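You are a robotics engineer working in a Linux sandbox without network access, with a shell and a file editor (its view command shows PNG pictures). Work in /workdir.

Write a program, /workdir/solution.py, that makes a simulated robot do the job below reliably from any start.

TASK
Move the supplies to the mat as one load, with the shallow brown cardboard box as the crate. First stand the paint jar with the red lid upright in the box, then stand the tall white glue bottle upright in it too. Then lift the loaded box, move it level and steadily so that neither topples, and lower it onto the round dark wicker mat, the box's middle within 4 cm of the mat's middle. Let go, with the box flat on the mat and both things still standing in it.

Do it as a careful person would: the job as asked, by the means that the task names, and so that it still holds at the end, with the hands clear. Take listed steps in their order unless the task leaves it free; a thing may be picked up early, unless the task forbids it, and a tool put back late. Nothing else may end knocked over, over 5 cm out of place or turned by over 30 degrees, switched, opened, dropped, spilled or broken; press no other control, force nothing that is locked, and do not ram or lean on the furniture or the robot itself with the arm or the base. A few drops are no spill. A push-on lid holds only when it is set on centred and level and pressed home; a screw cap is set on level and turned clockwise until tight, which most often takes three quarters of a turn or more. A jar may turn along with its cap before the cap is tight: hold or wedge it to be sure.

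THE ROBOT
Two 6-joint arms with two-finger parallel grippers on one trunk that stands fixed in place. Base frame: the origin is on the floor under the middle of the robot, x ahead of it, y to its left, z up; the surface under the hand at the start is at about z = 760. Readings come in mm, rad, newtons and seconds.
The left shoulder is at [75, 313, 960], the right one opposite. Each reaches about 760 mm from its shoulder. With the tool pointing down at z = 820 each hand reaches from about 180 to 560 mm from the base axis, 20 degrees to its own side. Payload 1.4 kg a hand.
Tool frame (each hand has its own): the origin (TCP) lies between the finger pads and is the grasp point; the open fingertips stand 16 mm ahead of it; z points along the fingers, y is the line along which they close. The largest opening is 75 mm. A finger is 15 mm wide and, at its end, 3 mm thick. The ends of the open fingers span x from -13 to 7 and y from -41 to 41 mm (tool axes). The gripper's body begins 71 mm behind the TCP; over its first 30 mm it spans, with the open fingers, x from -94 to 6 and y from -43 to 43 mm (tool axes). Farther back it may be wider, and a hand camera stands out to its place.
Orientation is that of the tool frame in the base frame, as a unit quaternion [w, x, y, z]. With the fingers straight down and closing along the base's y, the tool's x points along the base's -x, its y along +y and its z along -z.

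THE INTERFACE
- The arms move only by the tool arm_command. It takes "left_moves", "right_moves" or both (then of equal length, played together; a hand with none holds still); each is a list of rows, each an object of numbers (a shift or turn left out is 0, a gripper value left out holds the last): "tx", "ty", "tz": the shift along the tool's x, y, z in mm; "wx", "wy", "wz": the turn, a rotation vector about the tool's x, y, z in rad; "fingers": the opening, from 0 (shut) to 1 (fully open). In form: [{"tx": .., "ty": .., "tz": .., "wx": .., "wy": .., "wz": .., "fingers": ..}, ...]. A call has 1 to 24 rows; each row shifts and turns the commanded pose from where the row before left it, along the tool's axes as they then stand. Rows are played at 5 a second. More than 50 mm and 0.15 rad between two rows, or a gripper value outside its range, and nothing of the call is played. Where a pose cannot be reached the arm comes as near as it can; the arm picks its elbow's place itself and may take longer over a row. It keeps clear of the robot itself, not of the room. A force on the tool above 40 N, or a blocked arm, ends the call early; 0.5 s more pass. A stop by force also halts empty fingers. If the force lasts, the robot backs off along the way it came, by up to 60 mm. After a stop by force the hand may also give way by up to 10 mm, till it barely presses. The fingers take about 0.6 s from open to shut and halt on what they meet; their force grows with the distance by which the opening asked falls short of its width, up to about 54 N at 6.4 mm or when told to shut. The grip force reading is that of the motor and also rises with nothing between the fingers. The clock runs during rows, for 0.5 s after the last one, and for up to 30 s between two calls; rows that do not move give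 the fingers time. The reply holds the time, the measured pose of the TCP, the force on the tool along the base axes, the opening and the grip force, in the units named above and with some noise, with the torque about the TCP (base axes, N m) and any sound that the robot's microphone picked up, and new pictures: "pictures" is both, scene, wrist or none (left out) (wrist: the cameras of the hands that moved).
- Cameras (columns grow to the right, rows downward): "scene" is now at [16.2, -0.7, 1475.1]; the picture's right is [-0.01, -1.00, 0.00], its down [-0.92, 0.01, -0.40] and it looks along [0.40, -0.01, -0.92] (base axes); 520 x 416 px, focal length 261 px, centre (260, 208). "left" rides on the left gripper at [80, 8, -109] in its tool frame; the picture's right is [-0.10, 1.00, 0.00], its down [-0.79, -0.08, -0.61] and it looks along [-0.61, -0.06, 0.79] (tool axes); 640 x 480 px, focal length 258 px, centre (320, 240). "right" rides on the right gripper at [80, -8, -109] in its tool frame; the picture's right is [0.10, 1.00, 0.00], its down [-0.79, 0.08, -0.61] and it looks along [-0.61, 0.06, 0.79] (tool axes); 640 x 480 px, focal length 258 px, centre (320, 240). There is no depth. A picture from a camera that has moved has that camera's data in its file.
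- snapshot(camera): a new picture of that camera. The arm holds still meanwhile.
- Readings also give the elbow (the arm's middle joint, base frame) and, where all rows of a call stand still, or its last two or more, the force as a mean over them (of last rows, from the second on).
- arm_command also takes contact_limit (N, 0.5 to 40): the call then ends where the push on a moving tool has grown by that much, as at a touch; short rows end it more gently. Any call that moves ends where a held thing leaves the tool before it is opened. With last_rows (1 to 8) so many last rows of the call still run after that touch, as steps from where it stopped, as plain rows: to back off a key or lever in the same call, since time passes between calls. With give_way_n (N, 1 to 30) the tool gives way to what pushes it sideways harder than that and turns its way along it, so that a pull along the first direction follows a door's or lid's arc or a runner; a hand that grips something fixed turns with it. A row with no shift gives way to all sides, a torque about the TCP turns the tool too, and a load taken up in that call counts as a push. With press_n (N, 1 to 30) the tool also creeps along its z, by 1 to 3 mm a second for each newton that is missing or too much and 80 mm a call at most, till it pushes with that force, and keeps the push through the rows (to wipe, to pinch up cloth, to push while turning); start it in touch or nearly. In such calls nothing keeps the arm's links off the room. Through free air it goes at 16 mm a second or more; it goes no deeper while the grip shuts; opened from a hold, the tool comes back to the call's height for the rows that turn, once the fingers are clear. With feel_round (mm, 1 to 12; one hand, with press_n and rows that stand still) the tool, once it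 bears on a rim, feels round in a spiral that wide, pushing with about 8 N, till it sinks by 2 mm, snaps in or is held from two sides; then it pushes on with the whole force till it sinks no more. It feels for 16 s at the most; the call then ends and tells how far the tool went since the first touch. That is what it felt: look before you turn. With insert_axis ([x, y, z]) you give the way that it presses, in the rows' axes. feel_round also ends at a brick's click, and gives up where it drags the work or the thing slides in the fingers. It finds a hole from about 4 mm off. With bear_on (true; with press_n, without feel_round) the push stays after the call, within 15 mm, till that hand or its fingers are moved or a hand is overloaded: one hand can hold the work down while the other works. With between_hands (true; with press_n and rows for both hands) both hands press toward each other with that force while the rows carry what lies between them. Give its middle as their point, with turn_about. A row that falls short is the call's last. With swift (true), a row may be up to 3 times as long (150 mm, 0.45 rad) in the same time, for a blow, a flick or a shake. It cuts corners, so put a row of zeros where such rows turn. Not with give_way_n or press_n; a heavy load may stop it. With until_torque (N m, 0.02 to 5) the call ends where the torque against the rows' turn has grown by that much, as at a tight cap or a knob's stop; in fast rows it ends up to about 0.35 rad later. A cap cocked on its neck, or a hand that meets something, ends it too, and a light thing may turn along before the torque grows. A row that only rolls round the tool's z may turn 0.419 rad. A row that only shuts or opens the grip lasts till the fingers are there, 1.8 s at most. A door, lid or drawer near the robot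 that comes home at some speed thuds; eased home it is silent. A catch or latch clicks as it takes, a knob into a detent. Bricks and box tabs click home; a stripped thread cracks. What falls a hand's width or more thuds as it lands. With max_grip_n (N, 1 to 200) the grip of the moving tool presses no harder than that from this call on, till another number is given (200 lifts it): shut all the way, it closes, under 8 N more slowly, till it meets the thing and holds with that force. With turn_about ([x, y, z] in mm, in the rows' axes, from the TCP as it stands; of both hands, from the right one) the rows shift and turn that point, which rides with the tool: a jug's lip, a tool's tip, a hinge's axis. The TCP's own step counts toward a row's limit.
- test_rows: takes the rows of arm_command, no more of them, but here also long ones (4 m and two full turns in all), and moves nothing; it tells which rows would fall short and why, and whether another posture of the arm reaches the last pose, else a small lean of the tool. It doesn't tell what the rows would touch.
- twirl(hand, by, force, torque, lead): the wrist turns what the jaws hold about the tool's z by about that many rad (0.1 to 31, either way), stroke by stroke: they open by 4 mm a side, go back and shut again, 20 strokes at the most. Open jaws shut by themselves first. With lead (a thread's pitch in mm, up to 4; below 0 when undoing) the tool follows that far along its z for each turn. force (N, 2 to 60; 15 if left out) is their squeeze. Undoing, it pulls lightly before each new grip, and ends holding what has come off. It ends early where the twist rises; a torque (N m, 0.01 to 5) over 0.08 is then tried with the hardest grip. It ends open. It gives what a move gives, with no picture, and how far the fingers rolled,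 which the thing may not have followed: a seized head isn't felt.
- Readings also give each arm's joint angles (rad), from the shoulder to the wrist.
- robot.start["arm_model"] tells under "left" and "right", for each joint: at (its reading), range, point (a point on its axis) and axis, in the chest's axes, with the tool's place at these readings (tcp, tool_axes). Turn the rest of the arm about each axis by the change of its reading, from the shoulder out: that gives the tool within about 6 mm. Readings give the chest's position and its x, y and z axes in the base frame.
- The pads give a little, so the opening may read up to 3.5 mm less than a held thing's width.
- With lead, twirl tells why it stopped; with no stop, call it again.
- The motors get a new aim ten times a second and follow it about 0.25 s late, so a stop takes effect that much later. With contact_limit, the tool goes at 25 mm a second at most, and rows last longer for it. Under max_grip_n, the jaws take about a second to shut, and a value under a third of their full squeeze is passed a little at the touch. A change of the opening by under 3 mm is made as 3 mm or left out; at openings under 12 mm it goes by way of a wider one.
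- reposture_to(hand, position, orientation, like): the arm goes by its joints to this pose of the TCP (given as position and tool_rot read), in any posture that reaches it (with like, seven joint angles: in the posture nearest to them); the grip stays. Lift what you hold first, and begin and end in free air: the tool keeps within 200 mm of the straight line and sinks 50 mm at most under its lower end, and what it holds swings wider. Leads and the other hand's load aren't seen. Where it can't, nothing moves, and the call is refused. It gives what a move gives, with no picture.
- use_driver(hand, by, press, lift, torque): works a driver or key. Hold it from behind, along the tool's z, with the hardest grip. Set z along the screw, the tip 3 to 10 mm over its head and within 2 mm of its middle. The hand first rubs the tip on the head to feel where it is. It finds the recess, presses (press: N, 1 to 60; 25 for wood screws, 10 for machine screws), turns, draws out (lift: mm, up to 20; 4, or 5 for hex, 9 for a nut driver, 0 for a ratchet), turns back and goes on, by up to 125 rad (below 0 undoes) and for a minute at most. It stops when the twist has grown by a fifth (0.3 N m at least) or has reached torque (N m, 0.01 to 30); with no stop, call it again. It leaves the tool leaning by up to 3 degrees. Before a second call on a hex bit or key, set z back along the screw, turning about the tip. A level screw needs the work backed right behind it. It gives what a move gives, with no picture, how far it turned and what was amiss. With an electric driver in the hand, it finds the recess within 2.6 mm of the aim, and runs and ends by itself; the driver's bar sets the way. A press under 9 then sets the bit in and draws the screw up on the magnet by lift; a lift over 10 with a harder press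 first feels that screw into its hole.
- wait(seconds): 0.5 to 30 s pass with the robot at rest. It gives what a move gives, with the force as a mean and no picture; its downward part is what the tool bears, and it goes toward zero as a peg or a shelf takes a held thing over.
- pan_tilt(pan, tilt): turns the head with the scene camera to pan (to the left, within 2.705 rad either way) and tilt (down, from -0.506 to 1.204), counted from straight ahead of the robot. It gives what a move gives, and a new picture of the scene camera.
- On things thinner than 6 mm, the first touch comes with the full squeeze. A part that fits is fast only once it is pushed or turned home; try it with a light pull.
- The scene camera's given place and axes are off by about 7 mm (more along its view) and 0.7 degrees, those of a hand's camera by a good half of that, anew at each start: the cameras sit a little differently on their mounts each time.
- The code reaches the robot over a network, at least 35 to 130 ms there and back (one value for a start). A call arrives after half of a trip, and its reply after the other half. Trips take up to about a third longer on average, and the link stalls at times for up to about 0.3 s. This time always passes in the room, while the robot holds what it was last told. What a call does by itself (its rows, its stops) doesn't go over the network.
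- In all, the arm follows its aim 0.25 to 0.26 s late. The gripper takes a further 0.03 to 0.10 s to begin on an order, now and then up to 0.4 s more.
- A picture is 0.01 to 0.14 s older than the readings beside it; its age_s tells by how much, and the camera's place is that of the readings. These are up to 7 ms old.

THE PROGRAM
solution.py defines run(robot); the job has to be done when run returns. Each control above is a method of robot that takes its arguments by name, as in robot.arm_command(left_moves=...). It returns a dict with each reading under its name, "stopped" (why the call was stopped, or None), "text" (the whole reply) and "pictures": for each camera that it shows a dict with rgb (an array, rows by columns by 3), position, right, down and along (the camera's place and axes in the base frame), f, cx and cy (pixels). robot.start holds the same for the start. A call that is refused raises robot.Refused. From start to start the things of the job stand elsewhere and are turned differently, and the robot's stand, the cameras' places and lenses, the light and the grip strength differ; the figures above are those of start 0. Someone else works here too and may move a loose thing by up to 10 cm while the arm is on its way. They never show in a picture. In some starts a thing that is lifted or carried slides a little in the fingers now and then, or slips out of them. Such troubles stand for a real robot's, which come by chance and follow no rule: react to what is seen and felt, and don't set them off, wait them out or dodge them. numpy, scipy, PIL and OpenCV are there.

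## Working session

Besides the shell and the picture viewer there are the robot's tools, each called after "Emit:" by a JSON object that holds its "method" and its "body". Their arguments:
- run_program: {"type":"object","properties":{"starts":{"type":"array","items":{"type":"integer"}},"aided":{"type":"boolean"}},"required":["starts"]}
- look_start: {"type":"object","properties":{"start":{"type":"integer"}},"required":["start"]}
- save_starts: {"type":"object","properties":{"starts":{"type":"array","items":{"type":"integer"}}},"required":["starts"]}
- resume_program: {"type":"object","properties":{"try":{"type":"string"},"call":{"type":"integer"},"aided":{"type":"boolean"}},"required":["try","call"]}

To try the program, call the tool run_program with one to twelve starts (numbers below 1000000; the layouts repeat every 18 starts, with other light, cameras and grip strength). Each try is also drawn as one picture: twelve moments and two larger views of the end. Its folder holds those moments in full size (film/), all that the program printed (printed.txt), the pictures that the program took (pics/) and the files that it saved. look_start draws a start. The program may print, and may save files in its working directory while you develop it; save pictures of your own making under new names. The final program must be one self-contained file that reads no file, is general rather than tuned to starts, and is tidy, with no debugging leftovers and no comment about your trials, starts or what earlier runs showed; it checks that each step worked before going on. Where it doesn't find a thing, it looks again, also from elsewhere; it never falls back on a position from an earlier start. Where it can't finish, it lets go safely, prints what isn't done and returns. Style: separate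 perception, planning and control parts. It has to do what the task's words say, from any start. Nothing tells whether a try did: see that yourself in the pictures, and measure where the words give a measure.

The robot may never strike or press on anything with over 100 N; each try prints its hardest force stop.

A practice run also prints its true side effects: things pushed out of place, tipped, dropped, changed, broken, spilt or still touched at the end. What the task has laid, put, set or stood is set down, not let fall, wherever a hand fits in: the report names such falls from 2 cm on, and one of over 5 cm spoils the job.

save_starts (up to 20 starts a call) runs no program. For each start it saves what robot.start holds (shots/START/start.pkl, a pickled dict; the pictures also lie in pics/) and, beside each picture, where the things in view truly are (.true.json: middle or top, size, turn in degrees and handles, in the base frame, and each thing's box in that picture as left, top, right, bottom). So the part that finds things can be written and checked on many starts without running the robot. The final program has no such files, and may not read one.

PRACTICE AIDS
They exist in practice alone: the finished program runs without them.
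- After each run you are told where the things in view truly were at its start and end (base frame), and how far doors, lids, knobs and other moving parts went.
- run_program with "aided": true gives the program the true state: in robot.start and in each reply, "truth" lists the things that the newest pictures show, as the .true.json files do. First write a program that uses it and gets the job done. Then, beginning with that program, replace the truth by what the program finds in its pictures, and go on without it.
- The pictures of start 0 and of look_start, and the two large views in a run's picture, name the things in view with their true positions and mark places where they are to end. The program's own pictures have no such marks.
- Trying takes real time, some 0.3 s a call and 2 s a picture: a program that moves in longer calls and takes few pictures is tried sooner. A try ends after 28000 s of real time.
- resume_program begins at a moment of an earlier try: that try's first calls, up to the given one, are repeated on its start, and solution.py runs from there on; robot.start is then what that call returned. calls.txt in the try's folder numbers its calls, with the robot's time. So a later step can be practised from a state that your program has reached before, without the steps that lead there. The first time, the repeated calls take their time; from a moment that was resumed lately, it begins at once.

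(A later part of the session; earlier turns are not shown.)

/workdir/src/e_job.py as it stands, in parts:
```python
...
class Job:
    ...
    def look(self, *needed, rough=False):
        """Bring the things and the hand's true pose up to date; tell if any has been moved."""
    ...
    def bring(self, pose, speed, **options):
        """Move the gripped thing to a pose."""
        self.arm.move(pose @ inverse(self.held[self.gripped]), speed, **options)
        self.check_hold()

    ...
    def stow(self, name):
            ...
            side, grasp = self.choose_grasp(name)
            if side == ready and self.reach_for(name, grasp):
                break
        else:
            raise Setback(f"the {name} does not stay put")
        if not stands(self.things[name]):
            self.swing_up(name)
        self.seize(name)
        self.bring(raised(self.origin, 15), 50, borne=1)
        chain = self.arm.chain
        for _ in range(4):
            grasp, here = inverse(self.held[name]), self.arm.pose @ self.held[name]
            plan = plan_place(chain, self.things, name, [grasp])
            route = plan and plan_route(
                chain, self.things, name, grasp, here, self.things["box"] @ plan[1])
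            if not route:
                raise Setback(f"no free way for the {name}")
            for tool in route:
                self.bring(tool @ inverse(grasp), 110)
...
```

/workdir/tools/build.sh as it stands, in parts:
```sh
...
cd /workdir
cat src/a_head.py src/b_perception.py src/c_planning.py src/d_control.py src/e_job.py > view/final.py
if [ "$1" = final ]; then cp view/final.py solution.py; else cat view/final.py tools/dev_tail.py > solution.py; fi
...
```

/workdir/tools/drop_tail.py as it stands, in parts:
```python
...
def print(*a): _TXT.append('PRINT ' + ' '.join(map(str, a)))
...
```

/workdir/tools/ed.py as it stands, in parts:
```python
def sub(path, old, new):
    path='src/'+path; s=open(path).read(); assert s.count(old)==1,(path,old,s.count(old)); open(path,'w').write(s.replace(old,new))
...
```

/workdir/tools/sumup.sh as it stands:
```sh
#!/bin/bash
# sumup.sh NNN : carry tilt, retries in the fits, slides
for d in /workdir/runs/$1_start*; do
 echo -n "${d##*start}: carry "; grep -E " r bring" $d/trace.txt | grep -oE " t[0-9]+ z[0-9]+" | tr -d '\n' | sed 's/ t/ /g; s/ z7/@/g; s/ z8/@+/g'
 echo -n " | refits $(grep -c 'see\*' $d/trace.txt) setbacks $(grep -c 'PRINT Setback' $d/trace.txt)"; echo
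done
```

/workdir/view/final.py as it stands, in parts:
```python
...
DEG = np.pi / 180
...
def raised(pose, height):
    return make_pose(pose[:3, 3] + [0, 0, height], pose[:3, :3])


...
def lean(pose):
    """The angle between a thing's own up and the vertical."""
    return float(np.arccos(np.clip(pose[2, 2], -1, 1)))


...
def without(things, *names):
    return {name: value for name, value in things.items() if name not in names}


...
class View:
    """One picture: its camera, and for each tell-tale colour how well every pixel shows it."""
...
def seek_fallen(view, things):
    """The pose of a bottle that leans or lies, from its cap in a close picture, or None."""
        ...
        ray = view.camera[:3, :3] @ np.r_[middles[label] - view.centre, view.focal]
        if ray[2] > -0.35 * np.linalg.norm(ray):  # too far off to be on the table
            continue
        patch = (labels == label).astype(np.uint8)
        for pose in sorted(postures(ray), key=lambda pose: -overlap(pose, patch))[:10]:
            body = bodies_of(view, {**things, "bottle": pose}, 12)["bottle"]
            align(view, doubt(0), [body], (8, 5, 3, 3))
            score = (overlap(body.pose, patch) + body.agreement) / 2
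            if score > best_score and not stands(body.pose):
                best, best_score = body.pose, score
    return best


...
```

Emit:
{"method": "run_program", "body": {"starts": [500,501,502,503,504,505,506,507,508,509,510,511], "aided": true}}

```text
start 500: the program ran to its end; ended at 208 s after 103 calls; force stops 0; side effects: none; picture: runs/028_start500/film.png
truly, at the start (base frame, mm): barn red paint jar middle [418.0, 223.0, 794.0], turned 30.0 degrees; gift box top [440.0, 60.0, 764.0], turned 0.0 degrees; glue bottle middle [482.0, 415.0, 847.0], turned 116.0 degrees; gift box middle [440.0, 60.0, 790.0], turned 0.0 degrees; wicker mat middle [490.0, -250.0, 764.0], turned -90.0 degrees; blank plaque middle [635.0, 180.0, 766.0], turned -86.0 degrees; rough plaque middle [630.0, 380.0, 766.0], turned -95.0 degrees
truly, at the end (base frame, mm): barn red paint jar middle [536.0, -259.0, 806.0], turned -2.0 degrees; gift box top [487.0, -249.0, 772.0], turned -1.0 degrees; glue bottle middle [377.0, -198.0, 859.0], turned 63.0 degrees; gift box middle [487.0, -249.0, 798.0], turned -1.0 degrees; wicker mat middle [490.0, -250.0, 764.0], turned -90.0 degrees
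truly, parts that move: loaded glue stick slides from 0 (shut) to 126 (open) mm: 0 at the start, 0 to 0 on the way, 0 at the end; glue gun trigger turns from 0 (shut) to 17 (open) degrees: -0 at the start, -0 to -0 on the way, -0 at the end
Done: the box is on the mat, and the jar and the bottle stand in it.

start 501: the program ran to its end; ended at 197 s after 102 calls; force stops 0; side effects: none; picture: runs/028_start501/film.png
truly, at the start (base frame, mm): barn red paint jar middle [299.0, 176.0, 794.0], turned 99.0 degrees; gift box top [390.0, 10.0, 764.0], turned 0.0 degrees; glue bottle middle [415.0, 244.0, 847.0], turned -57.0 degrees; gift box middle [390.0, 10.0, 790.0], turned 0.0 degrees; wicker mat middle [440.0, -300.0, 764.0], turned -90.0 degrees; wood offcut middle [595.0, -7.0, 764.0], turned -50.0 degrees; blank plaque middle [585.0, 130.0, 766.0], turned -86.0 degrees; rough plaque middle [580.0, 330.0, 766.0], turned -95.0 degrees; month bar middle [669.0, -268.0, 765.0], turned 87.0 degrees
truly, at the end (base frame, mm): barn red paint jar middle [481.0, -311.0, 806.0], turned 79.0 degrees; gift box top [432.0, -301.0, 772.0], turned -3.0 degrees; glue bottle middle [322.0, -247.0, 859.0], turned -97.0 degrees; gift box middle [432.0, -301.0, 798.0], turned -3.0 degrees; wicker mat middle [440.0, -300.0, 764.0], turned -90.0 degrees
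truly, parts that move: loaded glue stick slides from 0 (shut) to 126 (open) mm: 0 at the start, 0 to 0 on the way, 0 at the end; glue gun trigger turns from 0 (shut) to 17 (open) degrees: -0 at the start, -0 to -0 on the way, -0 at the end
Done: the box is on the mat, and the jar and the bottle stand in it.

start 502: the program ran to its end; ended at 284 s after 144 calls; force stops 0; side effects: none; picture: runs/028_start502/film.png
truly, at the start (base frame, mm): barn red paint jar middle [474.0, 282.0, 794.0], turned -81.0 degrees; gift box top [440.0, 110.0, 764.0], turned 0.0 degrees; glue bottle middle [424.0, 379.0, 847.0], turned 66.0 degrees; gift box middle [440.0, 110.0, 790.0], turned 0.0 degrees; wicker mat middle [490.0, -200.0, 764.0], turned -90.0 degrees
truly, at the end (base frame, mm): barn red paint jar middle [544.0, -215.0, 806.0], turned 170.0 degrees; gift box top [489.0, -203.0, 772.0], turned -1.0 degrees; glue bottle middle [389.0, -151.0, 859.0], turned -3.0 degrees; gift box middle [489.0, -203.0, 798.0], turned -1.0 degrees; wicker mat middle [490.0, -200.0, 764.0], turned -90.0 degrees
truly, parts that move: loaded glue stick slides from 0 (shut) to 126 (open) mm: 0 at the start, 0 to 0 on the way, 0 at the end; glue gun trigger turns from 0 (shut) to 17 (open) degrees: -0 at the start, -0 to -0 on the way, -0 at the end
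Setback: stopped in row 5 (left hand): the held thing left the tool
Setback: stopped in row 5 (left hand): the held thing left the tool
Done: the box is on the mat, and the jar and the bottle stand in it.

start 503: the program ran to its end; ended at 200 s after 103 calls; force stops 0; side effects: none; picture: runs/028_start503/film.png
truly, at the start (base frame, mm): barn red paint jar middle [476.0, 242.0, 794.0], turned -177.0 degrees; gift box top [440.0, 60.0, 764.0], turned 0.0 degrees; glue bottle middle [392.0, 380.0, 847.0], turned -41.0 degrees; gift box middle [440.0, 60.0, 790.0], turned 0.0 degrees; wicker mat middle [490.0, -250.0, 764.0], turned -90.0 degrees
truly, at the end (base frame, mm): barn red paint jar middle [538.0, -261.0, 806.0], turned 159.0 degrees; gift box top [488.0, -251.0, 772.0], turned -1.0 degrees; glue bottle middle [375.0, -200.0, 859.0], turned -92.0 degrees; gift box middle [488.0, -251.0, 798.0], turned -1.0 degrees; wicker mat middle [490.0, -250.0, 764.0], turned -90.0 degrees
truly, parts that move: loaded glue stick slides from 0 (shut) to 126 (open) mm: 0 at the start, 0 to 0 on the way, 0 at the end; glue gun trigger turns from 0 (shut) to 17 (open) degrees: -0 at the start, -0 to -0 on the way, -0 at the end
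Done: the box is on the mat, and the jar and the bottle stand in it.

start 504: the program ran to its end; ended at 206 s after 105 calls; force stops 0; side effects: none; picture: runs/028_start504/film.png
truly, at the start (base frame, mm): barn red paint jar middle [479.0, 198.0, 794.0], turned 74.0 degrees; gift box top [401.0, 32.0, 764.0], turned -11.0 degrees; glue bottle middle [472.0, 367.0, 847.0], turned 152.0 degrees; gift box middle [401.0, 32.0, 790.0], turned -11.0 degrees; wicker mat middle [490.0, -300.0, 764.0], turned -90.0 degrees; wood offcut middle [619.0, -59.0, 764.0], turned -105.0 degrees; wood offcut middle [645.0, -7.0, 764.0], turned -50.0 degrees
truly, at the end (base frame, mm): barn red paint jar middle [542.0, -318.0, 806.0], turned 50.0 degrees; gift box top [496.0, -301.0, 772.0], turned -11.0 degrees; glue bottle middle [395.0, -231.0, 859.0], turned 100.0 degrees; gift box middle [496.0, -301.0, 798.0], turned -11.0 degrees; wicker mat middle [490.0, -300.0, 764.0], turned -90.0 degrees
truly, parts that move: loaded glue stick slides from 0 (shut) to 126 (open) mm: 0 at the start, 0 to 0 on the way, 0 at the end; glue gun trigger turns from 0 (shut) to 17 (open) degrees: -0 at the start, -0 to -0 on the way, -0 at the end
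Done: the box is on the mat, and the jar and the bottle stand in it.

start 505: the program ran to its end; ended at 321 s after 175 calls; force stops 0; side effects: none; picture: runs/028_start505/film.png
truly, at the start (base frame, mm): barn red paint jar middle [502.0, 238.0, 794.0], turned 70.0 degrees; gift box top [490.0, 60.0, 764.0], turned 0.0 degrees; glue bottle middle [375.0, 310.0, 847.0], turned -82.0 degrees; gift box middle [490.0, 60.0, 790.0], turned 0.0 degrees; wicker mat middle [540.0, -250.0, 764.0], turned -90.0 degrees
truly, at the end (base frame, mm): barn red paint jar middle [580.0, -260.0, 806.0], turned 13.0 degrees; gift box top [532.0, -252.0, 772.0], turned -1.0 degrees; glue bottle middle [417.0, -201.0, 859.0], turned -90.0 degrees; gift box middle [532.0, -252.0, 798.0], turned -1.0 degrees; wicker mat middle [540.0, -250.0, 764.0], turned -90.0 degrees
truly, parts that move: loaded glue stick slides from 0 (shut) to 126 (open) mm: 0 at the start, 0 to 0 on the way, 0 at the end; glue gun trigger turns from 0 (shut) to 17 (open) degrees: -0 at the start, -0 to -0 on the way, -0 at the end
Setback: stopped in row 5 (left hand): the held thing left the tool
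Setback: stopped in row 6 (left hand): the held thing left the tool
Setback: the bottle has slid in the fingers
Done: the box is on the mat, and the jar and the bottle stand in it.

start 506: the program ran to its end; ended at 250 s after 135 calls; force stops 0; side effects: none; picture: runs/028_start506/film.png
truly, at the start (base frame, mm): barn red paint jar middle [381.0, 218.0, 794.0], turned -1.0 degrees; gift box top [440.0, 60.0, 764.0], turned 0.0 degrees; glue bottle middle [396.0, 374.0, 847.0], turned -125.0 degrees; gift box middle [440.0, 60.0, 790.0], turned 0.0 degrees; wicker mat middle [490.0, -250.0, 764.0], turned -90.0 degrees; blank plaque middle [635.0, 180.0, 766.0], turned -86.0 degrees; rough plaque middle [630.0, 380.0, 766.0], turned -95.0 degrees; wood offcut middle [645.0, 43.0, 764.0], turned -50.0 degrees
truly, at the end (base frame, mm): barn red paint jar middle [538.0, -258.0, 806.0], turned -20.0 degrees; gift box top [489.0, -249.0, 772.0], turned 0.0 degrees; glue bottle middle [385.0, -192.0, 859.0], turned -172.0 degrees; gift box middle [489.0, -249.0, 798.0], turned 0.0 degrees; wicker mat middle [490.0, -250.0, 764.0], turned -90.0 degrees
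truly, parts that move: loaded glue stick slides from 0 (shut) to 126 (open) mm: 0 at the start, 0 to 0 on the way, 0 at the end; glue gun trigger turns from 0 (shut) to 17 (open) degrees: -0 at the start, -0 to -0 on the way, -0 at the end
Setback: the box has slid in the fingers
Done: the box is on the mat, and the jar and the bottle stand in it.

start 507: the program ran to its end; ended at 197 s after 104 calls; force stops 0; side effects: none; picture: runs/028_start507/film.png
truly, at the start (base frame, mm): barn red paint jar middle [339.0, 217.0, 794.0], turned 11.0 degrees; gift box top [390.0, 60.0, 764.0], turned 0.0 degrees; glue bottle middle [411.0, 412.0, 847.0], turned -71.0 degrees; gift box middle [390.0, 60.0, 790.0], turned 0.0 degrees; wicker mat middle [440.0, -250.0, 764.0], turned -90.0 degrees; blank plaque middle [585.0, 180.0, 766.0], turned -86.0 degrees; rough plaque middle [580.0, 380.0, 766.0], turned -95.0 degrees; wood offcut middle [595.0, 43.0, 764.0], turned -50.0 degrees
truly, at the end (base frame, mm): barn red paint jar middle [493.0, -255.0, 806.0], turned -7.0 degrees; gift box top [443.0, -247.0, 772.0], turned 0.0 degrees; glue bottle middle [335.0, -195.0, 859.0], turned -132.0 degrees; gift box middle [443.0, -247.0, 798.0], turned 0.0 degrees; wicker mat middle [440.0, -250.0, 764.0], turned -90.0 degrees
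truly, parts that move: loaded glue stick slides from 0 (shut) to 126 (open) mm: 0 at the start, 0 to 0 on the way, 0 at the end; glue gun trigger turns from 0 (shut) to 17 (open) degrees: -0 at the start, -0 to -0 on the way, -0 at the end
Done: the box is on the mat, and the jar and the bottle stand in it.

start 508: the program ran to its end; ended at 195 s after 104 calls; force stops 0; side effects: none; picture: runs/028_start508/film.png
truly, at the start (base frame, mm): barn red paint jar middle [316.0, 252.0, 794.0], turned 11.0 degrees; gift box top [440.0, 10.0, 764.0], turned 0.0 degrees; glue bottle middle [452.0, 352.0, 847.0], turned 114.0 degrees; gift box middle [440.0, 10.0, 790.0], turned 0.0 degrees; wicker mat middle [490.0, -300.0, 764.0], turned -90.0 degrees; blank plaque middle [635.0, 130.0, 766.0], turned -86.0 degrees
truly, at the end (base frame, mm): barn red paint jar middle [538.0, -312.0, 806.0], turned -16.0 degrees; gift box top [485.0, -299.0, 772.0], turned -1.0 degrees; glue bottle middle [374.0, -248.0, 859.0], turned 63.0 degrees; gift box middle [485.0, -299.0, 798.0], turned -1.0 degrees; wicker mat middle [490.0, -300.0, 764.0], turned -90.0 degrees
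truly, parts that move: loaded glue stick slides from 0 (shut) to 126 (open) mm: 0 at the start, 0 to 0 on the way, 0 at the end; glue gun trigger turns from 0 (shut) to 17 (open) degrees: -0 at the start, -0 to -0 on the way, -0 at the end
Done: the box is on the mat, and the jar and the bottle stand in it.

start 509: the program ran to its end; ended at 197 s after 103 calls; force stops 0; side effects: none; picture: runs/028_start509/film.png
truly, at the start (base frame, mm): barn red paint jar middle [399.0, 185.0, 794.0], turned 125.0 degrees; gift box top [490.0, 10.0, 764.0], turned 0.0 degrees; glue bottle middle [452.0, 303.0, 847.0], turned -68.0 degrees; gift box middle [490.0, 10.0, 790.0], turned 0.0 degrees; wicker mat middle [540.0, -300.0, 764.0], turned -90.0 degrees; blank plaque middle [685.0, 130.0, 766.0], turned -86.0 degrees
truly, at the end (base frame, mm): barn red paint jar middle [591.0, -310.0, 806.0], turned 126.0 degrees; gift box top [535.0, -299.0, 772.0], turned 0.0 degrees; glue bottle middle [422.0, -250.0, 859.0], turned -107.0 degrees; gift box middle [535.0, -299.0, 798.0], turned 0.0 degrees; wicker mat middle [540.0, -300.0, 764.0], turned -90.0 degrees
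truly, parts that move: loaded glue stick slides from 0 (shut) to 126 (open) mm: 0 at the start, 0 to 0 on the way, 0 at the end; glue gun trigger turns from 0 (shut) to 17 (open) degrees: -0 at the start, -0 to -0 on the way, -0 at the end
Done: the box is on the mat, and the jar and the bottle stand in it.

start 510: the program ran to its end; ended at 246 s after 135 calls; force stops 0; side effects: none; picture: runs/028_start510/film.png
truly, at the start (base frame, mm): barn red paint jar middle [412.0, 222.0, 794.0], turned 65.0 degrees; gift box top [440.0, 10.0, 764.0], turned 0.0 degrees; glue bottle middle [506.0, 174.0, 847.0], turned 40.0 degrees; gift box middle [440.0, 10.0, 790.0], turned 0.0 degrees; wicker mat middle [490.0, -300.0, 764.0], turned -90.0 degrees; blank plaque middle [635.0, 130.0, 766.0], turned -86.0 degrees; rough plaque middle [630.0, 330.0, 766.0], turned -95.0 degrees
truly, at the end (base frame, mm): barn red paint jar middle [539.0, -306.0, 806.0], turned 46.0 degrees; gift box top [487.0, -300.0, 772.0], turned 2.0 degrees; glue bottle middle [382.0, -253.0, 859.0], turned 9.0 degrees; gift box middle [487.0, -300.0, 798.0], turned 2.0 degrees; wicker mat middle [490.0, -300.0, 764.0], turned -90.0 degrees
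truly, parts that move: loaded glue stick slides from 0 (shut) to 126 (open) mm: 0 at the start, 0 to 0 on the way, 0 at the end; glue gun trigger turns from 0 (shut) to 17 (open) degrees: -0 at the start, -0 to -0 on the way, -0 at the end
Setback: stopped in row 6 (right hand): the held thing left the tool
Done: the box is on the mat, and the jar and the bottle stand in it.

start 511: the program ran to its end; ended at 196 s after 100 calls; force stops 0; side effects: none; picture: runs/028_start511/film.png
truly, at the start (base frame, mm): barn red paint jar middle [536.0, 254.0, 794.0], turned -39.0 degrees; gift box top [490.0, 60.0, 764.0], turned 0.0 degrees; glue bottle middle [498.0, 359.0, 847.0], turned 20.0 degrees; gift box middle [490.0, 60.0, 790.0], turned 0.0 degrees; wicker mat middle [540.0, -250.0, 764.0], turned -90.0 degrees
truly, at the end (base frame, mm): barn red paint jar middle [583.0, -258.0, 806.0], turned -91.0 degrees; gift box top [535.0, -250.0, 772.0], turned 0.0 degrees; glue bottle middle [431.0, -195.0, 859.0], turned -20.0 degrees; gift box middle [535.0, -250.0, 798.0], turned 0.0 degrees; wicker mat middle [540.0, -250.0, 764.0], turned -90.0 degrees
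truly, parts that move: loaded glue stick slides from 0 (shut) to 126 (open) mm: 0 at the start, 0 to 0 on the way, 0 at the end; glue gun trigger turns from 0 (shut) to 17 (open) degrees: -0 at the start, -0 to -0 on the way, -0 at the end
Done: the box is on the mat, and the jar and the bottle stand in it.
```

```bash
cd /workdir; f(){ grep -v bias runs/$1/trace.txt | sed 's/  */ /g; s/err.*\] w/w/; s/FIRST.*//' | cut -c1-150 | grep -vE 'park| see|slide|rise|held \['; }; for r in 502 505 510 506; do echo == $r; f 028_start$r | grep -B3 -A2 -E 'PRINT Setback' | grep -v -e STOPPED -e '^--' -e hover; done; tools/sumup.sh 028
```

```text
== 502
 21 40.2 l bring to [470. 289. 825.] w 58.6/32 b1 jar [472. 282.] y-81 t1 z777
 22 42.3 l bring to [469. 290. 900.] w 23.2/0 b1 jar [464. 292.] y-79 t0 z760
PRINT Setback: stopped in row 5 (left hand): the held thing left the tool
 25 46.7 l grip (75.0,) w 75.0/0 jar [464. 292.] y-79 t0 z760 | bottle [424. 379.] y66 t0 z760 | box [440. 110.] y0 t0 z760
 68 134.9 l bring to [419. 386. 922.] w 29.1/32 b1 bottle [424. 379.] y66 t1 z774
 69 137.2 l bring to [419. 386. 997.] w 0.0/33 b1 bottle [422. 378.] y66 t0 z760
PRINT Setback: stopped in row 5 (left hand): the held thing left the tool
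 72 141.0 l grip (75.0,) w 74.4/0 jar [496. 98.] y171 t0 z764 | bottle [421. 379.] y66 t0 z760 | box [440. 110.] y0 t0 z760
== 505
 21 37.9 l bring to [492. 236. 825.] w 58.2/40 b1 jar [500. 237.] y70 t1 z763
 22 40.6 l bring to [490. 236. 900.] w 0.0/32 b1 jar [512. 237.] y55 t0 z760
PRINT Setback: stopped in row 5 (left hand): the held thing left the tool
 25 44.3 l grip (75.0,) w 75.0/0 jar [512. 237.] y55 t0 z760 | bottle [375. 310.] y-82 t0 z760 | box [490. 60.] y0 t0 z760
 70 126.8 l grip (0, 40) w 28.8/38 jar [538. 52.] y14 t0 z764 | bottle [375. 313.] y-81 t0 z760 | box [490. 60.] y0 t0 z760
 72 130.1 l bring to [367. 309. 920.] w 0.0/1 b1 bottle [368. 314.] y-78 t1 z760
PRINT Setback: stopped in row 6 (left hand): the held thing left the tool
 75 133.8 l grip (75.0,) w 74.5/0 jar [538. 52.] y14 t0 z764 | bottle [369. 314.] y-78 t0 z760 | box [490. 60.] y0 t0 z760
 89 160.8 l grip (0, 40) w 29.0/39 jar [538. 52.] y14 t0 z764 | bottle [368. 315.] y-78 t1 z760 | box [490. 60.] y0 t0 z760
 91 164.0 l bring to [362. 315. 923.] w 27.4/39 b1 bottle [369. 315.] y-79 t0 z760
 92 166.1 l bring to [366. 317. 998.] w 27.4/38 b1 bottle [368. 314.] y-79 t1 z832
PRINT Setback: the bottle has slid in the fingers
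 95 169.4 l let_go to [366. 318. 996.] w 27.4/39 b1 bottle [368. 313.] y-79 t1 z833
 96 170.8 l let_go to [366. 318. 967.] w 27.4/39 b1 bottle [370. 313.] y-79 t1 z805
== 510
 82 149.5 r bring to [400. -72. 798.] w 2.4/50 b1 box [441. 9.] y0 t3 z762
 83 151.0 r bring to [400. -72. 826.] w 0.0/38 b1 box [446. 22.] y3 t0 z760
PRINT Setback: stopped in row 6 (right hand): the held thing left the tool
 86 154.8 r grip (38.0,) w 38.0/0 jar [498. 17.] y46 t0 z764 | bottle [341. 68.] y10 t0 z764 | box [446. 22.] y3 t0 z760
== 506
 80 144.8 r grip (0, 200) w 2.3/52 jar [487. 52.] y-20 t0 z764 | bottle [334. 118.] y-172 t0 z764 | box [438. 62.] y0 t0 z760
 82 148.6 r bring to [420. -25. 798.] w 2.7/51 b1 box [443. 67.] y1 t0 z760
 83 150.2 r bring to [420. -25. 826.] w 2.5/52 b1 box [441. 62.] y0 t2 z771
PRINT Setback: the box has slid in the fingers
 86 155.7 r touch_down to [423. -22. 818.] w 2.3/52 b0 box [441. 55.] y1 t3 z760
 87 157.3 r touch_down to [423. -22. 805.] w 2.3/52 b0 box [442. 57.] y1 t1 z760
500: carry  2@62 3@86 2@97 2@96 2@96 2@97 2@75 0@68 | refits 1 setbacks 0
501: carry  3@60 3@85 2@98 2@97 2@97 3@95 2@96 1@97 2@74 1@68 | refits 0 setbacks 0
502: carry  2@63 2@81 2@91 1@96 1@99 0@+02 1@+03 1@82 0@68 | refits 1 setbacks 2
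503: carry  2@61 2@84 1@95 1@97 1@99 1@+02 0@+05 0@+09 1@85 1@68 | refits 0 setbacks 0
504: carry  1@64 1@90 4@87 1@98 1@97 1@98 1@+00 1@+05 2@+01 2@83 1@68 | refits 0 setbacks 0
505: carry  3@60 3@77 2@92 1@94 1@98 2@97 2@+00 2@77 0@68 | refits 0 setbacks 3
506: carry  0@60 2@71 2@62 2@84 2@94 2@98 1@98 1@+01 1@+06 1@85 1@68 | refits 0 setbacks 1
507: carry  2@60 2@86 2@94 3@92 2@93 3@93 2@75 1@68 | refits 0 setbacks 0
508: carry  3@60 3@85 2@94 2@96 2@+00 2@96 2@77 0@68 | refits 0 setbacks 0
509: carry  2@63 2@86 2@92 2@93 1@97 2@99 1@77 0@68 | refits 2 setbacks 0
510: carry  3@62 0@60 2@62 2@87 2@97 2@98 2@99 2@+01 2@97 1@76 0@68 | refits 0 setbacks 1
511: carry  3@65 3@85 2@99 1@99 2@99 2@+02 2@80 1@68 | refits 0 setbacks 0
```

```bash
cd /workdir; python - <<'E'
import sys; sys.path.insert(0,'tools')
from ed import *
sub('e_job.py','''        self.bring(raised(self.origin, 15), 50, borne=1)
''','''        self.bring(raised(self.origin, 15), 50, borne=1)
        self.look()
''')
E
tools/build.sh; for d in 020_start1000 020_start1011 019_start326; do echo $d; grep pan_tilt runs/$d/calls.txt | head -n 8 | awk '{printf "%s ", $1}'; echo; head -4 runs/$d/printed.txt | cut -c1-100; done
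```

```text
1335 view/final.py
020_start1000
4 31 58 88 95 102 109 116 
Setback: stopped in row 11 (right hand): the held thing left the tool
Setback: the right hand does not see the bottle
Setback: the right hand does not see the bottle
Setback: the right hand does not see the bottle
020_start1011
5 36 66 97 124 131 139 147 
Setback: the bottle has slid down to the fingertips
Setback: the box is not seen in the fingers
Setback: the left hand does not see the bottle
Setback: the left hand does not see the bottle
019_start326
5 24 57 64 71 78 85 92 
tipped bottle bottle [292. 404.] y-98 t90 z758
Setback: the left hand does not see the bottle
Setback: the left hand does not see the bottle
Setback: the left hand does not see the bottle
```

Emit:
{"method": "resume_program", "body": {"try": "022_start2", "call": 86, "aided": true}}

```text
start 2: the program ran to its end; ended at 336 s after 88 calls; force stops 0; side effects: none; picture: runs/029_start2/film.png
truly, at the start (base frame, mm): barn red paint jar middle [381.0, 218.0, 794.0], turned -1.0 degrees; gift box top [440.0, 60.0, 764.0], turned 0.0 degrees; glue bottle middle [396.0, 374.0, 847.0], turned -125.0 degrees; gift box middle [440.0, 60.0, 790.0], turned 0.0 degrees; wicker mat middle [490.0, -250.0, 764.0], turned -90.0 degrees; blank plaque middle [635.0, 180.0, 766.0], turned -86.0 degrees; rough plaque middle [630.0, 380.0, 766.0], turned -95.0 degrees
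truly, at the end (base frame, mm): barn red paint jar middle [530.0, -199.0, 806.0], turned -12.0 degrees; gift box top [486.0, -249.0, 772.0], turned -1.0 degrees; glue bottle middle [381.0, -195.0, 859.0], turned 145.0 degrees; gift box middle [486.0, -249.0, 798.0], turned -1.0 degrees; wicker mat middle [490.0, -250.0, 764.0], turned -90.0 degrees
truly, parts that move: loaded glue stick slides from 0 (shut) to 126 (open) mm: 0 at the start, 0 to 0 on the way, 0 at the end; glue gun trigger turns from 0 (shut) to 17 (open) degrees: -0 at the start, -0 to -0 on the way, -0 at the end
Done: the box is on the mat, and the jar and the bottle stand in it.
```

Emit:
{"method": "resume_program", "body": {"try": "022_start7", "call": 126, "aided": true}}

```text
start 7: the program ran to its end; ended at 428 s after 100 calls; force stops 0; side effects: none; picture: runs/030_start7/film.png
truly, at the start (base frame, mm): barn red paint jar middle [536.0, 254.0, 794.0], turned -39.0 degrees; gift box top [490.0, 60.0, 764.0], turned 0.0 degrees; glue bottle middle [498.0, 359.0, 847.0], turned 20.0 degrees; gift box middle [490.0, 60.0, 790.0], turned 0.0 degrees; wicker mat middle [540.0, -250.0, 764.0], turned -90.0 degrees
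truly, at the end (base frame, mm): barn red paint jar middle [587.0, -203.0, 806.0], turned -102.0 degrees; gift box top [532.0, -247.0, 772.0], turned -7.0 degrees; glue bottle middle [437.0, -182.0, 859.0], turned -36.0 degrees; gift box middle [532.0, -247.0, 798.0], turned -7.0 degrees; wicker mat middle [540.0, -250.0, 764.0], turned -90.0 degrees
truly, parts that move: loaded glue stick slides from 0 (shut) to 126 (open) mm: 0 at the start, 0 to 0 on the way, 0 at the end; glue gun trigger turns from 0 (shut) to 17 (open) degrees: -0 at the start, -0 to -0 on the way, -0 at the end
Setback: no free way for the bottle
Done: the box is on the mat, and the jar and the bottle stand in it.
```

Emit:
{"method": "resume_program", "body": {"try": "022_start9", "call": 146, "aided": true}}

```text
start 9: the program ran to its end; ended at 818 s after 286 calls; force stops 0; side effects: none; picture: runs/031_start9/film.png
truly, at the start (base frame, mm): barn red paint jar middle [339.0, 250.0, 794.0], turned 101.0 degrees; gift box top [420.0, 105.0, 764.0], turned 177.0 degrees; glue bottle middle [497.0, 376.0, 847.0], turned -33.0 degrees; gift box middle [420.0, 105.0, 790.0], turned 177.0 degrees; wicker mat middle [490.0, -200.0, 764.0], turned -90.0 degrees; blank plaque middle [635.0, 230.0, 766.0], turned -86.0 degrees; rough plaque middle [630.0, 430.0, 766.0], turned -95.0 degrees
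truly, at the end (base frame, mm): barn red paint jar middle [508.0, -166.0, 806.0], turned 150.0 degrees; gift box top [485.0, -201.0, 772.0], turned 178.0 degrees; glue bottle middle [381.0, -142.0, 859.0], turned -32.0 degrees; gift box middle [485.0, -201.0, 798.0], turned 178.0 degrees; wicker mat middle [490.0, -200.0, 764.0], turned -90.0 degrees
truly, parts that move: loaded glue stick slides from 0 (shut) to 126 (open) mm: 0 at the start, 0 to 0 on the way, 0 at the end; glue gun trigger turns from 0 (shut) to 17 (open) degrees: -0 at the start, -0 to -0 on the way, -0 at the end
Setback: the box has slid in the fingers
Setback: no free way for the bottle
Setback: stopped in row 5 (left hand): the held thing left the tool
Setback: the box has slid in the fingers
Setback: stopped in row 9 (right hand): the held thing left the tool
Done: the box is on the mat, and the jar and the bottle stand in it.
```

```bash
cd /workdir; f(){ grep -v bias runs/$1/trace.txt | sed 's/  */ /g; s/err.*\] w/w/; s/FIRST.*//; s/mat [^;]*; //' | cut -c1-150 | grep -vE 'park|slide|rise|held \[|hover|grip \(75|STOPPED'; }; for r in 030_start7 031_start9; do echo == $r; f $r | grep -B9 -A5 -m1 'no free way'; done
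```

```text
== 030_start7
 17 274.4 l grip (0, 8) w 29.6/7 jar [553. 10.] y-102 t5 z764 | bottle [424. 51.] y-6 t19 z764 | box [498. -33.] y-7 t5 z760
 18 275.8 l swing_up to [435. 59. 915.] w 29.6/6 b0 bottle [423. 47.] y-7 t17 z764
 19 277.2 l swing_up to [434. 49. 917.] w 29.6/6 b0 bottle [423. 41.] y-8 t13 z764
 20 278.6 l swing_up to [432. 40. 919.] w 29.6/6 b0 bottle [420. 35.] y-9 t9 z765
 21 280.1 l swing_up to [432. 40. 939.] w 29.6/6 b0 bottle [417. 36.] y-9 t9 z781
 22 281.3 l grip (0, 40) w 29.2/32 jar [553. 10.] y-102 t5 z764 | bottle [417. 36.] y-9 t9 z783 | box [498. -33.] y-7 t5 z760
 23 see box 149/167 [11. -2. -2.] lean [0.9 5.3]; jar 71/79 [ 9. 3. -0.]
 24 283.9 l bring to [430. 44. 949.] w 29.2/32 b1 bottle [415. 39.] y-10 t8 z797
 25 see box 152/160 [11. -3. -2.] lean [1.1 5.3]; jar 68/76 [ 9. 2. -0.]
PRINT Setback: no free way for the bottle
 27 288.1 l touch_down to [429. 44. 942.] w 29.2/33 b0 bottle [411. 42.] y-10 t8 z784
 28 289.4 l touch_down to [429. 44. 929.] w 29.2/32 b0 bottle [410. 42.] y-10 t8 z772
 29 290.8 l touch_down to [429. 44. 917.] w 29.2/32 b0 bottle [411. 41.] y-10 t8 z764
 30 292.2 l touch_down to [429. 44. 909.] w 29.2/32 b0 bottle [411. 42.] y-10 t8 z764
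 37 see box 43/51 [10. 0. -3.] lean [1.3 3.4]; jar 13/15 [6. 4. 0.]; bottle 10/10 [7. 4. 1.]
== 031_start9
 93 453.4 r grip (0, 8) w 29.4/11 jar [479. 68.] y138 t3 z767 | bottle [340. 3.] y-2 t65 z763 | box [437. 24.] y170 t3 z760
 94 455.8 r swing_up to [338. -23. 890.] w 29.4/10 b0 bottle [341. 16.] y-2 t46 z765
 95 458.2 r swing_up to [340. 14. 917.] w 29.4/9 b0 bottle [342. 37.] y-1 t26 z767
 96 460.7 r swing_up to [344. 57. 930.] w 29.4/10 b0 bottle [344. 68.] y0 t12 z770
 97 462.7 r swing_up to [344. 57. 950.] w 29.4/9 b0 bottle [344. 69.] y0 t12 z788
 98 463.8 r grip (0, 40) w 29.1/39 jar [480. 69.] y138 t5 z763 | bottle [344. 69.] y0 t12 z788 | box [437. 25.] y170 t5 z760
 99 see box 65/90 [-1. -2. -0.] lean [0.2 1.9]; jar 65/68 [ 0. -2. 2.]
100 468.4 r bring to [340. 47. 948.] w 29.1/39 b1 bottle [343. 53.] y1 t3 z799
101 see box 88/101 [-1. -3. 2.] lean [0.4 2.3]; jar 56/60 [ 1. -1. 2.]
PRINT Setback: no free way for the bottle
103 472.7 r touch_down to [341. 47. 942.] w 29.1/39 b0 bottle [342. 53.] y1 t4 z783
104 474.0 r touch_down to [341. 47. 927.] w 29.1/39 b0 bottle [341. 53.] y1 t4 z768
105 475.4 r touch_down to [341. 47. 912.] w 29.1/39 b0 bottle [341. 51.] y1 t3 z767
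106 476.8 r touch_down to [341. 47. 910.] w 29.1/40 b0 bottle [340. 51.] y1 t3 z767
113 see box 61/66 [ 1. -4. -1.] lean [-0.7 2.1]; jar 12/15 [ 2. -3. 1.]; bottle 10/10 [ 1. -1. 0.]
```

```bash
cd /workdir; grep -v bias runs/031_start9/trace.txt | sed 's/  */ /g; s/err.*\] w/w/; s/FIRST.*//; s/mat [^;]*; //' | cut -c1-150 | grep -vE 'park|slide|rise|held \[|hover|STOPPED|reach_for' | head -50 | grep -E 'grip|PRINT|swing|bring' 
```

```text
 2 274.2 l grip (75.0,) w 74.9/0 jar [470. 125.] y138 t3 z765 | bottle [318. 75.] y-26 t66 z763 | box [424. 85.] y169 t3 z760
 6 286.7 r grip (75.0,) w 74.9/0 jar [470. 125.] y138 t3 z765 | bottle [318. 75.] y-26 t66 z763 | box [424. 85.] y169 t3 z760
 17 309.4 r grip (0, 8) w 31.7/11 jar [470. 125.] y138 t3 z765 | bottle [324. 79.] y-29 t67 z763 | box [424. 85.] y169 t3 z760
 18 311.9 r swing_up to [310. 52. 888.] w 31.5/9 b0 bottle [330. 88.] y-35 t51 z761
 19 314.5 r swing_up to [328. 85. 916.] w 30.4/4 b0 bottle [344. 111.] y-46 t32 z761
 20 317.1 r swing_up to [349. 124. 930.] w 29.4/6 b0 bottle [357. 134.] y-54 t14 z764
 21 318.8 r swing_up to [349. 124. 950.] w 29.4/5 b0 bottle [348. 123.] y-54 t3 z783
 22 319.9 r grip (0, 40) w 28.9/38 jar [470. 125.] y138 t3 z764 | bottle [349. 124.] y-54 t2 z784 | box [424. 85.] y169 t3 z760
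 24 322.6 r bring to [341. 114. 955.] w 28.9/39 b1 bottle [344. 119.] y-53 t3 z789
 26 325.0 r bring to [339. 113. 999.] w 28.9/39 b1 bottle [343. 120.] y-53 t2 z852
 28 327.2 r bring to [ 344. 116. 1000.] w 28.9/38 b1 bottle [345. 128.] y-49 t3 z844
 30 329.5 r bring to [ 350. 119. 1000.] w 28.9/39 b1 bottle [356. 132.] y-46 t3 z843
 32 332.7 r bring to [351. 116. 931.] w 28.9/39 b1 bottle [355. 128.] y-45 t3 z765
 33 335.6 r bring to [325. 157. 931.] w 28.9/39 b1 bottle [333. 162.] y-45 t2 z776
 34 337.6 r bring to [325. 157. 919.] w 28.9/38 b0 bottle [331. 162.] y-45 t3 z764
 37 342.3 r grip (75.0,) w 74.9/0 jar [470. 126.] y138 t3 z764 | bottle [332. 163.] y-45 t3 z764 | box [424. 86.] y169 t3 z760
 43 355.9 r grip (75.0,) w 74.9/0 jar [470. 126.] y138 t3 z764 | bottle [332. 163.] y-45 t3 z764 | box [424. 86.] y169 t3 z760
 47 365.0 r grip (38.0,) w 38.0/0 jar [470. 126.] y138 t3 z764 | bottle [332. 163.] y-45 t3 z764 | box [424. 86.] y169 t3 z760
 56 378.6 r grip (0, 200) w 2.3/51 jar [470. 126.] y138 t3 z764 | bottle [332. 162.] y-45 t3 z764 | box [424. 85.] y169 t3 z760
 58 382.4 r bring to [369. 5. 798.] w 2.6/51 b1 box [425. 86.] y169 t2 z764
 59 384.1 r bring to [369. 5. 822.] w 2.6/51 b1 box [424. 84.] y169 t2 z781
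 61 386.3 r bring to [369. 5. 822.] w 2.6/51 b1 box [420. 86.] y169 t1 z794
 63 388.6 r bring to [372. 5. 821.] w 2.6/51 b1 box [428. 82.] y168 t2 z791
 65 392.4 r bring to [387. -64. 820.] w 2.3/51 b1 box [438. 23.] y169 t1 z768
PRINT Setback: the box has slid in the fingers
```

Emit:
{"method": "resume_program", "body": {"try": "020_start1000", "call": 87, "aided": true}}

```text
start 1000: the program ran to its end; ended at 387 s after 98 calls; force stops 0; side effects: white glue tipped; picture: runs/032_start1000/film.png
truly, at the start (base frame, mm): barn red paint jar middle [373.0, 259.0, 794.0], turned 44.0 degrees; gift box top [440.0, 110.0, 764.0], turned 0.0 degrees; glue bottle middle [325.0, 395.0, 847.0], turned -170.0 degrees; gift box middle [440.0, 110.0, 790.0], turned 0.0 degrees; wicker mat middle [490.0, -200.0, 764.0], turned -90.0 degrees; blank plaque middle [635.0, 230.0, 766.0], turned -86.0 degrees; wood offcut middle [645.0, 93.0, 764.0], turned -50.0 degrees; rough plaque middle [630.0, 430.0, 766.0], turned -95.0 degrees
truly, at the end (base frame, mm): barn red paint jar middle [388.0, 63.0, 802.0], turned 34.0 degrees; gift box top [453.0, 56.0, 769.0], turned -1.0 degrees; glue bottle middle [554.0, 100.0, 817.0], turned 136.0 degrees; gift box middle [453.0, 57.0, 795.0], turned -1.0 degrees; wicker mat middle [490.0, -200.0, 764.0], turned -90.0 degrees
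truly, parts that move: loaded glue stick slides from 0 (shut) to 126 (open) mm: 0 at the start, 0 to 0 on the way, 0 at the end
Setback: the right hand does not see the bottle
Setback: the right hand does not see the bottle
Setback: the right hand does not see the bottle
Setback: the right hand does not see the bottle
Setback: the right hand does not see the bottle
Setback: the right hand does not see the bottle
Setback: the right hand does not see the bottle
Setback: the right hand does not see the bottle
Setback: the right hand does not see the bottle
Setback: the right hand does not see the bottle
Setback: the right hand does not see the bottle
Setback: the right hand does not see the bottle
Setback: the right hand does not see the bottle
Setback: the right hand does not see the bottle
Not done: the box is not on the middle of the mat; a last close look has not shown both supplies standing in the box
```

Emit:
{"method": "resume_program", "body": {"try": "020_start1011", "call": 123, "aided": true}}

```text
start 1011: the program ran to its end; ended at 413 s after 70 calls; force stops 0; side effects: white glue tipped; picture: runs/033_start1011/film.png
truly, at the start (base frame, mm): barn red paint jar middle [339.0, 217.0, 794.0], turned 11.0 degrees; gift box top [390.0, 60.0, 764.0], turned 0.0 degrees; glue bottle middle [411.0, 412.0, 847.0], turned -71.0 degrees; gift box middle [390.0, 60.0, 790.0], turned 0.0 degrees; wicker mat middle [440.0, -250.0, 764.0], turned -90.0 degrees; blank plaque middle [585.0, 180.0, 766.0], turned -86.0 degrees; rough plaque middle [580.0, 380.0, 766.0], turned -95.0 degrees; wood offcut middle [595.0, 43.0, 764.0], turned -50.0 degrees
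truly, at the end (base frame, mm): barn red paint jar middle [332.0, -5.0, 803.0], turned -22.0 degrees; gift box top [404.0, 2.0, 769.0], turned 1.0 degrees; glue bottle middle [372.0, 44.0, 787.0], turned -103.0 degrees; gift box middle [403.0, 4.0, 795.0], turned 1.0 degrees; wicker mat middle [440.0, -250.0, 764.0], turned -90.0 degrees
truly, parts that move: loaded glue stick slides from 0 (shut) to 126 (open) mm: 0 at the start, 0 to 0 on the way, 0 at the end
Setback: no way to bring the bottle to the box
Setback: no way to bring the bottle to the box
Setback: no way to bring the bottle to the box
Setback: no way to bring the bottle to the box
Setback: no way to bring the bottle to the box
Setback: no way to bring the bottle to the box
Setback: no way to bring the bottle to the box
Setback: no way to bring the bottle to the box
Setback: no way to bring the bottle to the box
Setback: no way to bring the bottle to the box
Setback: no way to bring the bottle to the box
Setback: no way to bring the bottle to the box
Setback: no way to bring the bottle to the box
Setback: no way to bring the bottle to the box
Not done: the bottle does not stand in the box; the box is not on the middle of the mat; a last close look has not shown both supplies standing in the box
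```

Emit:
{"method": "resume_program", "body": {"try": "019_start326", "call": 23, "aided": true}}

```text
start 326: the program ran to its end; ended at 537 s after 265 calls; force stops 0; side effects: white glue tipped; white glue was dropped, not set down; glue bottle was let fall 7 cm into its place; picture: runs/034_start326/film.png
truly, at the start (base frame, mm): barn red paint jar middle [381.0, 218.0, 794.0], turned -1.0 degrees; gift box top [440.0, 60.0, 764.0], turned 0.0 degrees; glue bottle middle [396.0, 374.0, 847.0], turned -125.0 degrees; gift box middle [440.0, 60.0, 790.0], turned 0.0 degrees; wicker mat middle [490.0, -250.0, 764.0], turned -90.0 degrees; blank plaque middle [635.0, 180.0, 766.0], turned -86.0 degrees; rough plaque middle [630.0, 380.0, 766.0], turned -95.0 degrees
truly, at the end (base frame, mm): barn red paint jar middle [490.0, 51.0, 798.0], turned -49.0 degrees; gift box top [440.0, 60.0, 764.0], turned 0.0 degrees; glue bottle middle [292.0, 404.0, 781.0], turned -98.0 degrees; gift box middle [440.0, 60.0, 790.0], turned 0.0 degrees; wicker mat middle [490.0, -250.0, 764.0], turned -90.0 degrees
Setback: the left hand does not see the bottle
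Setback: the left hand does not see the bottle
Setback: the left hand does not see the bottle
Setback: the left hand does not see the bottle
Setback: the left hand does not see the bottle
Setback: the left hand does not see the bottle
Setback: the left hand does not see the bottle
Setback: the left hand does not see the bottle
Setback: the left hand does not see the bottle
Setback: the left hand does not see the bottle
Setback: the left hand does not see the bottle
Setback: the left hand does not see the bottle
Setback: the left hand does not see the bottle
Not done: the bottle does not stand in the box; the box is not on the middle of the mat; a last close look has not shown both supplies standing in the box
```

```bash
cd /workdir; for r in 032_start1000 034_start326; do grep -v bias runs/$r/trace.txt | sed 's/  */ /g; s/err.*\] w/w/; s/FIRST.*//; s/mat [^;]*; //' | cut -c1-130 | grep -E 'see|hover' | head -7; done; python - <<'E'
import pickle,numpy as np,cv2
ims=[]
for d,n in (('032_start1000',2),('034_start326',3),('033_start1011',1)):
    L=pickle.load(open(f'runs/{d}/log.pkl','rb'))
    P=[(i,k,p) for i,e in enumerate(L) if i for k,p in e[2].get('pictures',{}).items() if k!='scene'][:n]
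    for i,k,p in P:
        im=cv2.resize(p['rgb'],(427,320)); cv2.putText(im,f'{d} {i}',(5,18),0,.55,(255,255,0),2); ims.append(im)
cv2.imwrite('view/a.png',np.vstack([np.hstack(ims[:3]),np.hstack(ims[3:])])[...,::-1])
E
```

```text
 1 see box 52/56 [ 0. 4. -4.] lean [1.1 1.7]; jar 16/16 [-1. 5. -2.]; bottle 5/9 [-20. 32. 36.]
 4 164.7 r hover to [ 342. 54. 1015.] w 75.0/0 b0 
 5 see** box 112/129 [-1. 4. -2.] lean [0.3 2.7]; jar 54/54 [-1. 5. -2.] 
PRINT Setback: the right hand does not see the bottle
 8 see box 52/56 [ 0. 5. -4.] lean [1.1 1.7]; jar 16/16 [-1. 6. -2.]; bottle 5/9 [-20. 32. 36.]
 11 181.3 r hover to [ 361. 51. 1015.] w 75.0/0 b0 
 12 see** box 114/134 [-1. 4. -2.] lean [0.4 2.9]; jar 56/57 [-1. 5. -2.] 
 1 see box 67/68 [-4. -5. 0.]; jar 16/16 [-5. -5. 0.]; bottle 5/11 [-97. -62. 66.]
 3 56.6 l hover to [ 276. 134. 1015.] w 74.9/0 b0 
 4 see box 131/138 [-5. -6. 0.]; jar 38/38 [-5. -3. 0.]
 5 59.7 l hover to [ 376. 215. 1015.] w 74.9/0 b0 
 6 see box 162/168 [-5. -5. 0.]; jar 56/56 [-4. -3. 0.]
 8 see*** box 175/179 [-3. -6. 0.]; jar 111/111 [-3. -5. 0.] 
 10 68.1 l hover to [ 378. 214. 1015.] w 74.9/0 b0 
```

View /workdir/view/a.png

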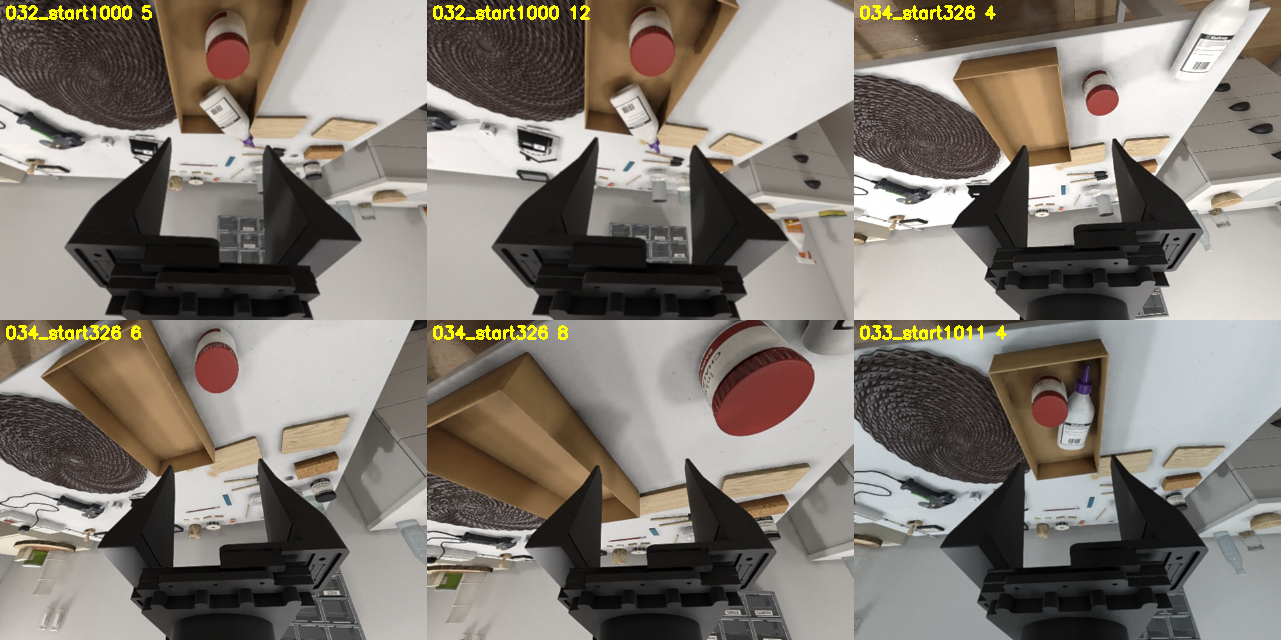

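```bash
cd /workdir; grep -v bias runs/034_start326/trace.txt | sed 's/  */ /g; s/err.*\] w/w/; s/FIRST.*//; s/mat [^;]*; //' | cut -c1-130 | grep -B5 -m1 'PRINT'; cat > tools/d_fallen.py <<'E'
import pickle,sys
exec(open('/workdir/view/final.py').read().replace("            if score > best_score and not stands","            _S.append((round(score,2),body.matched,body.visible,round(lean(body.pose)/DEG)))\n            if score > best_score and not stands"))
for a in sys.argv[1:]:
    d,i=a.split(':'); e=pickle.load(open(f'/workdir/runs/{d}/log.pkl','rb'))[int(i)]
    v=View(list(e[2]['pictures'].values())[0]); v.camera=e[4]['camera']; v.blocked=np.unpackbits(e[4]['gripper']).reshape(480,640)
    shown=((v.shows['purple']>.5)&(v.blocked==0)).astype(np.uint8); _S=[]
    st=cv2.connectedComponentsWithStats(shown)[2][1:]
    p=seek_fallen(v,without(e[4]['bodies'],'bottle'))
    print(a,st[st[:,4]>30].tolist(),sorted(_S)[::-1][:3],p is not None)
E
python tools/d_fallen.py 032_start1000:5 032_start1000:12 $(grep -B2 'PRINT' runs/034_start326/trace.txt | grep ' see' | grep -v PRINT | head -3 | awk '{print "034_start326:"$1}')
```

```text
 42 see box 118/119 [-3. -2. 0.]; jar 23/24 [-5. -2. 0.]; bottle 36/36 [-0. 2. 0.] lean [-56.7 8. ]
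 43 128.2 l reach_for to [240. 414. 849.] w 74.6/0 b0 
 44 see box 74/76 [-4. -2. 0.]; jar 16/20 [-4. -1. 0.]; bottle 45/51 [-1. 2. 1.] lean [-56.6 8.7]
 45 131.5 l reach_for to [239. 414. 788.] w 74.6/0 b0 
 46 see*** jar 14/21 [-4. -1. 0.] 
PRINT Setback: the left hand does not see the bottle
032_start1000:5 [[365, 204, 16, 17, 131]] [(np.float64(0.71), 3, 3, 88), (np.float64(0.68), 6, 7, 89), (np.float64(0.65), 4, 5, 88)] False
032_start1000:12 [[334, 211, 15, 18, 121]] [(np.float64(0.55), 9, 16, 91), (np.float64(0.53), 4, 7, 89), (np.float64(0.52), 6, 11, 90)] False
034_start326:46 [] [] False
034_start326:59 [] [] False
034_start326:78 [] [] False
```

```bash
cd /workdir; python tools/show.py 034_start326 44 46; grep -E '^ 4[3-7]' runs/034_start326/trace.txt | cut -c1-220
```

```text
 43 128.2 l reach_for to [240. 414. 849.] err [-3.5 -1.5 -0.6] [-0.4  0.   0.2] w 74.6/0 b0 
 44       see mat 20/21 [-7. -1.  0.]; box 74/76 [-4. -2.  0.]; jar 16/20 [-4. -1.  0.]; bottle 45/51 [-1.  2.  1.] lean [-56.6   8.7]
 45 131.5 l reach_for to [239. 414. 788.] err [-4.1 -0.3  3. ] [0.  0.3 0.2] w 74.6/0 b0 
 46       see*** mat 0/53; jar 14/21 [-4. -1.  0.] FIRST {'mat': (0, 0), 'box': (24, 65), 'jar': (11, 21), 'bottle': (0, 52)}
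 47 134.5 l rise      to [235. 414. 851.] err [ 0.1 -0.5 -0.4] [-0.2  0.5  0.1] w 74.6/0 b0 
```

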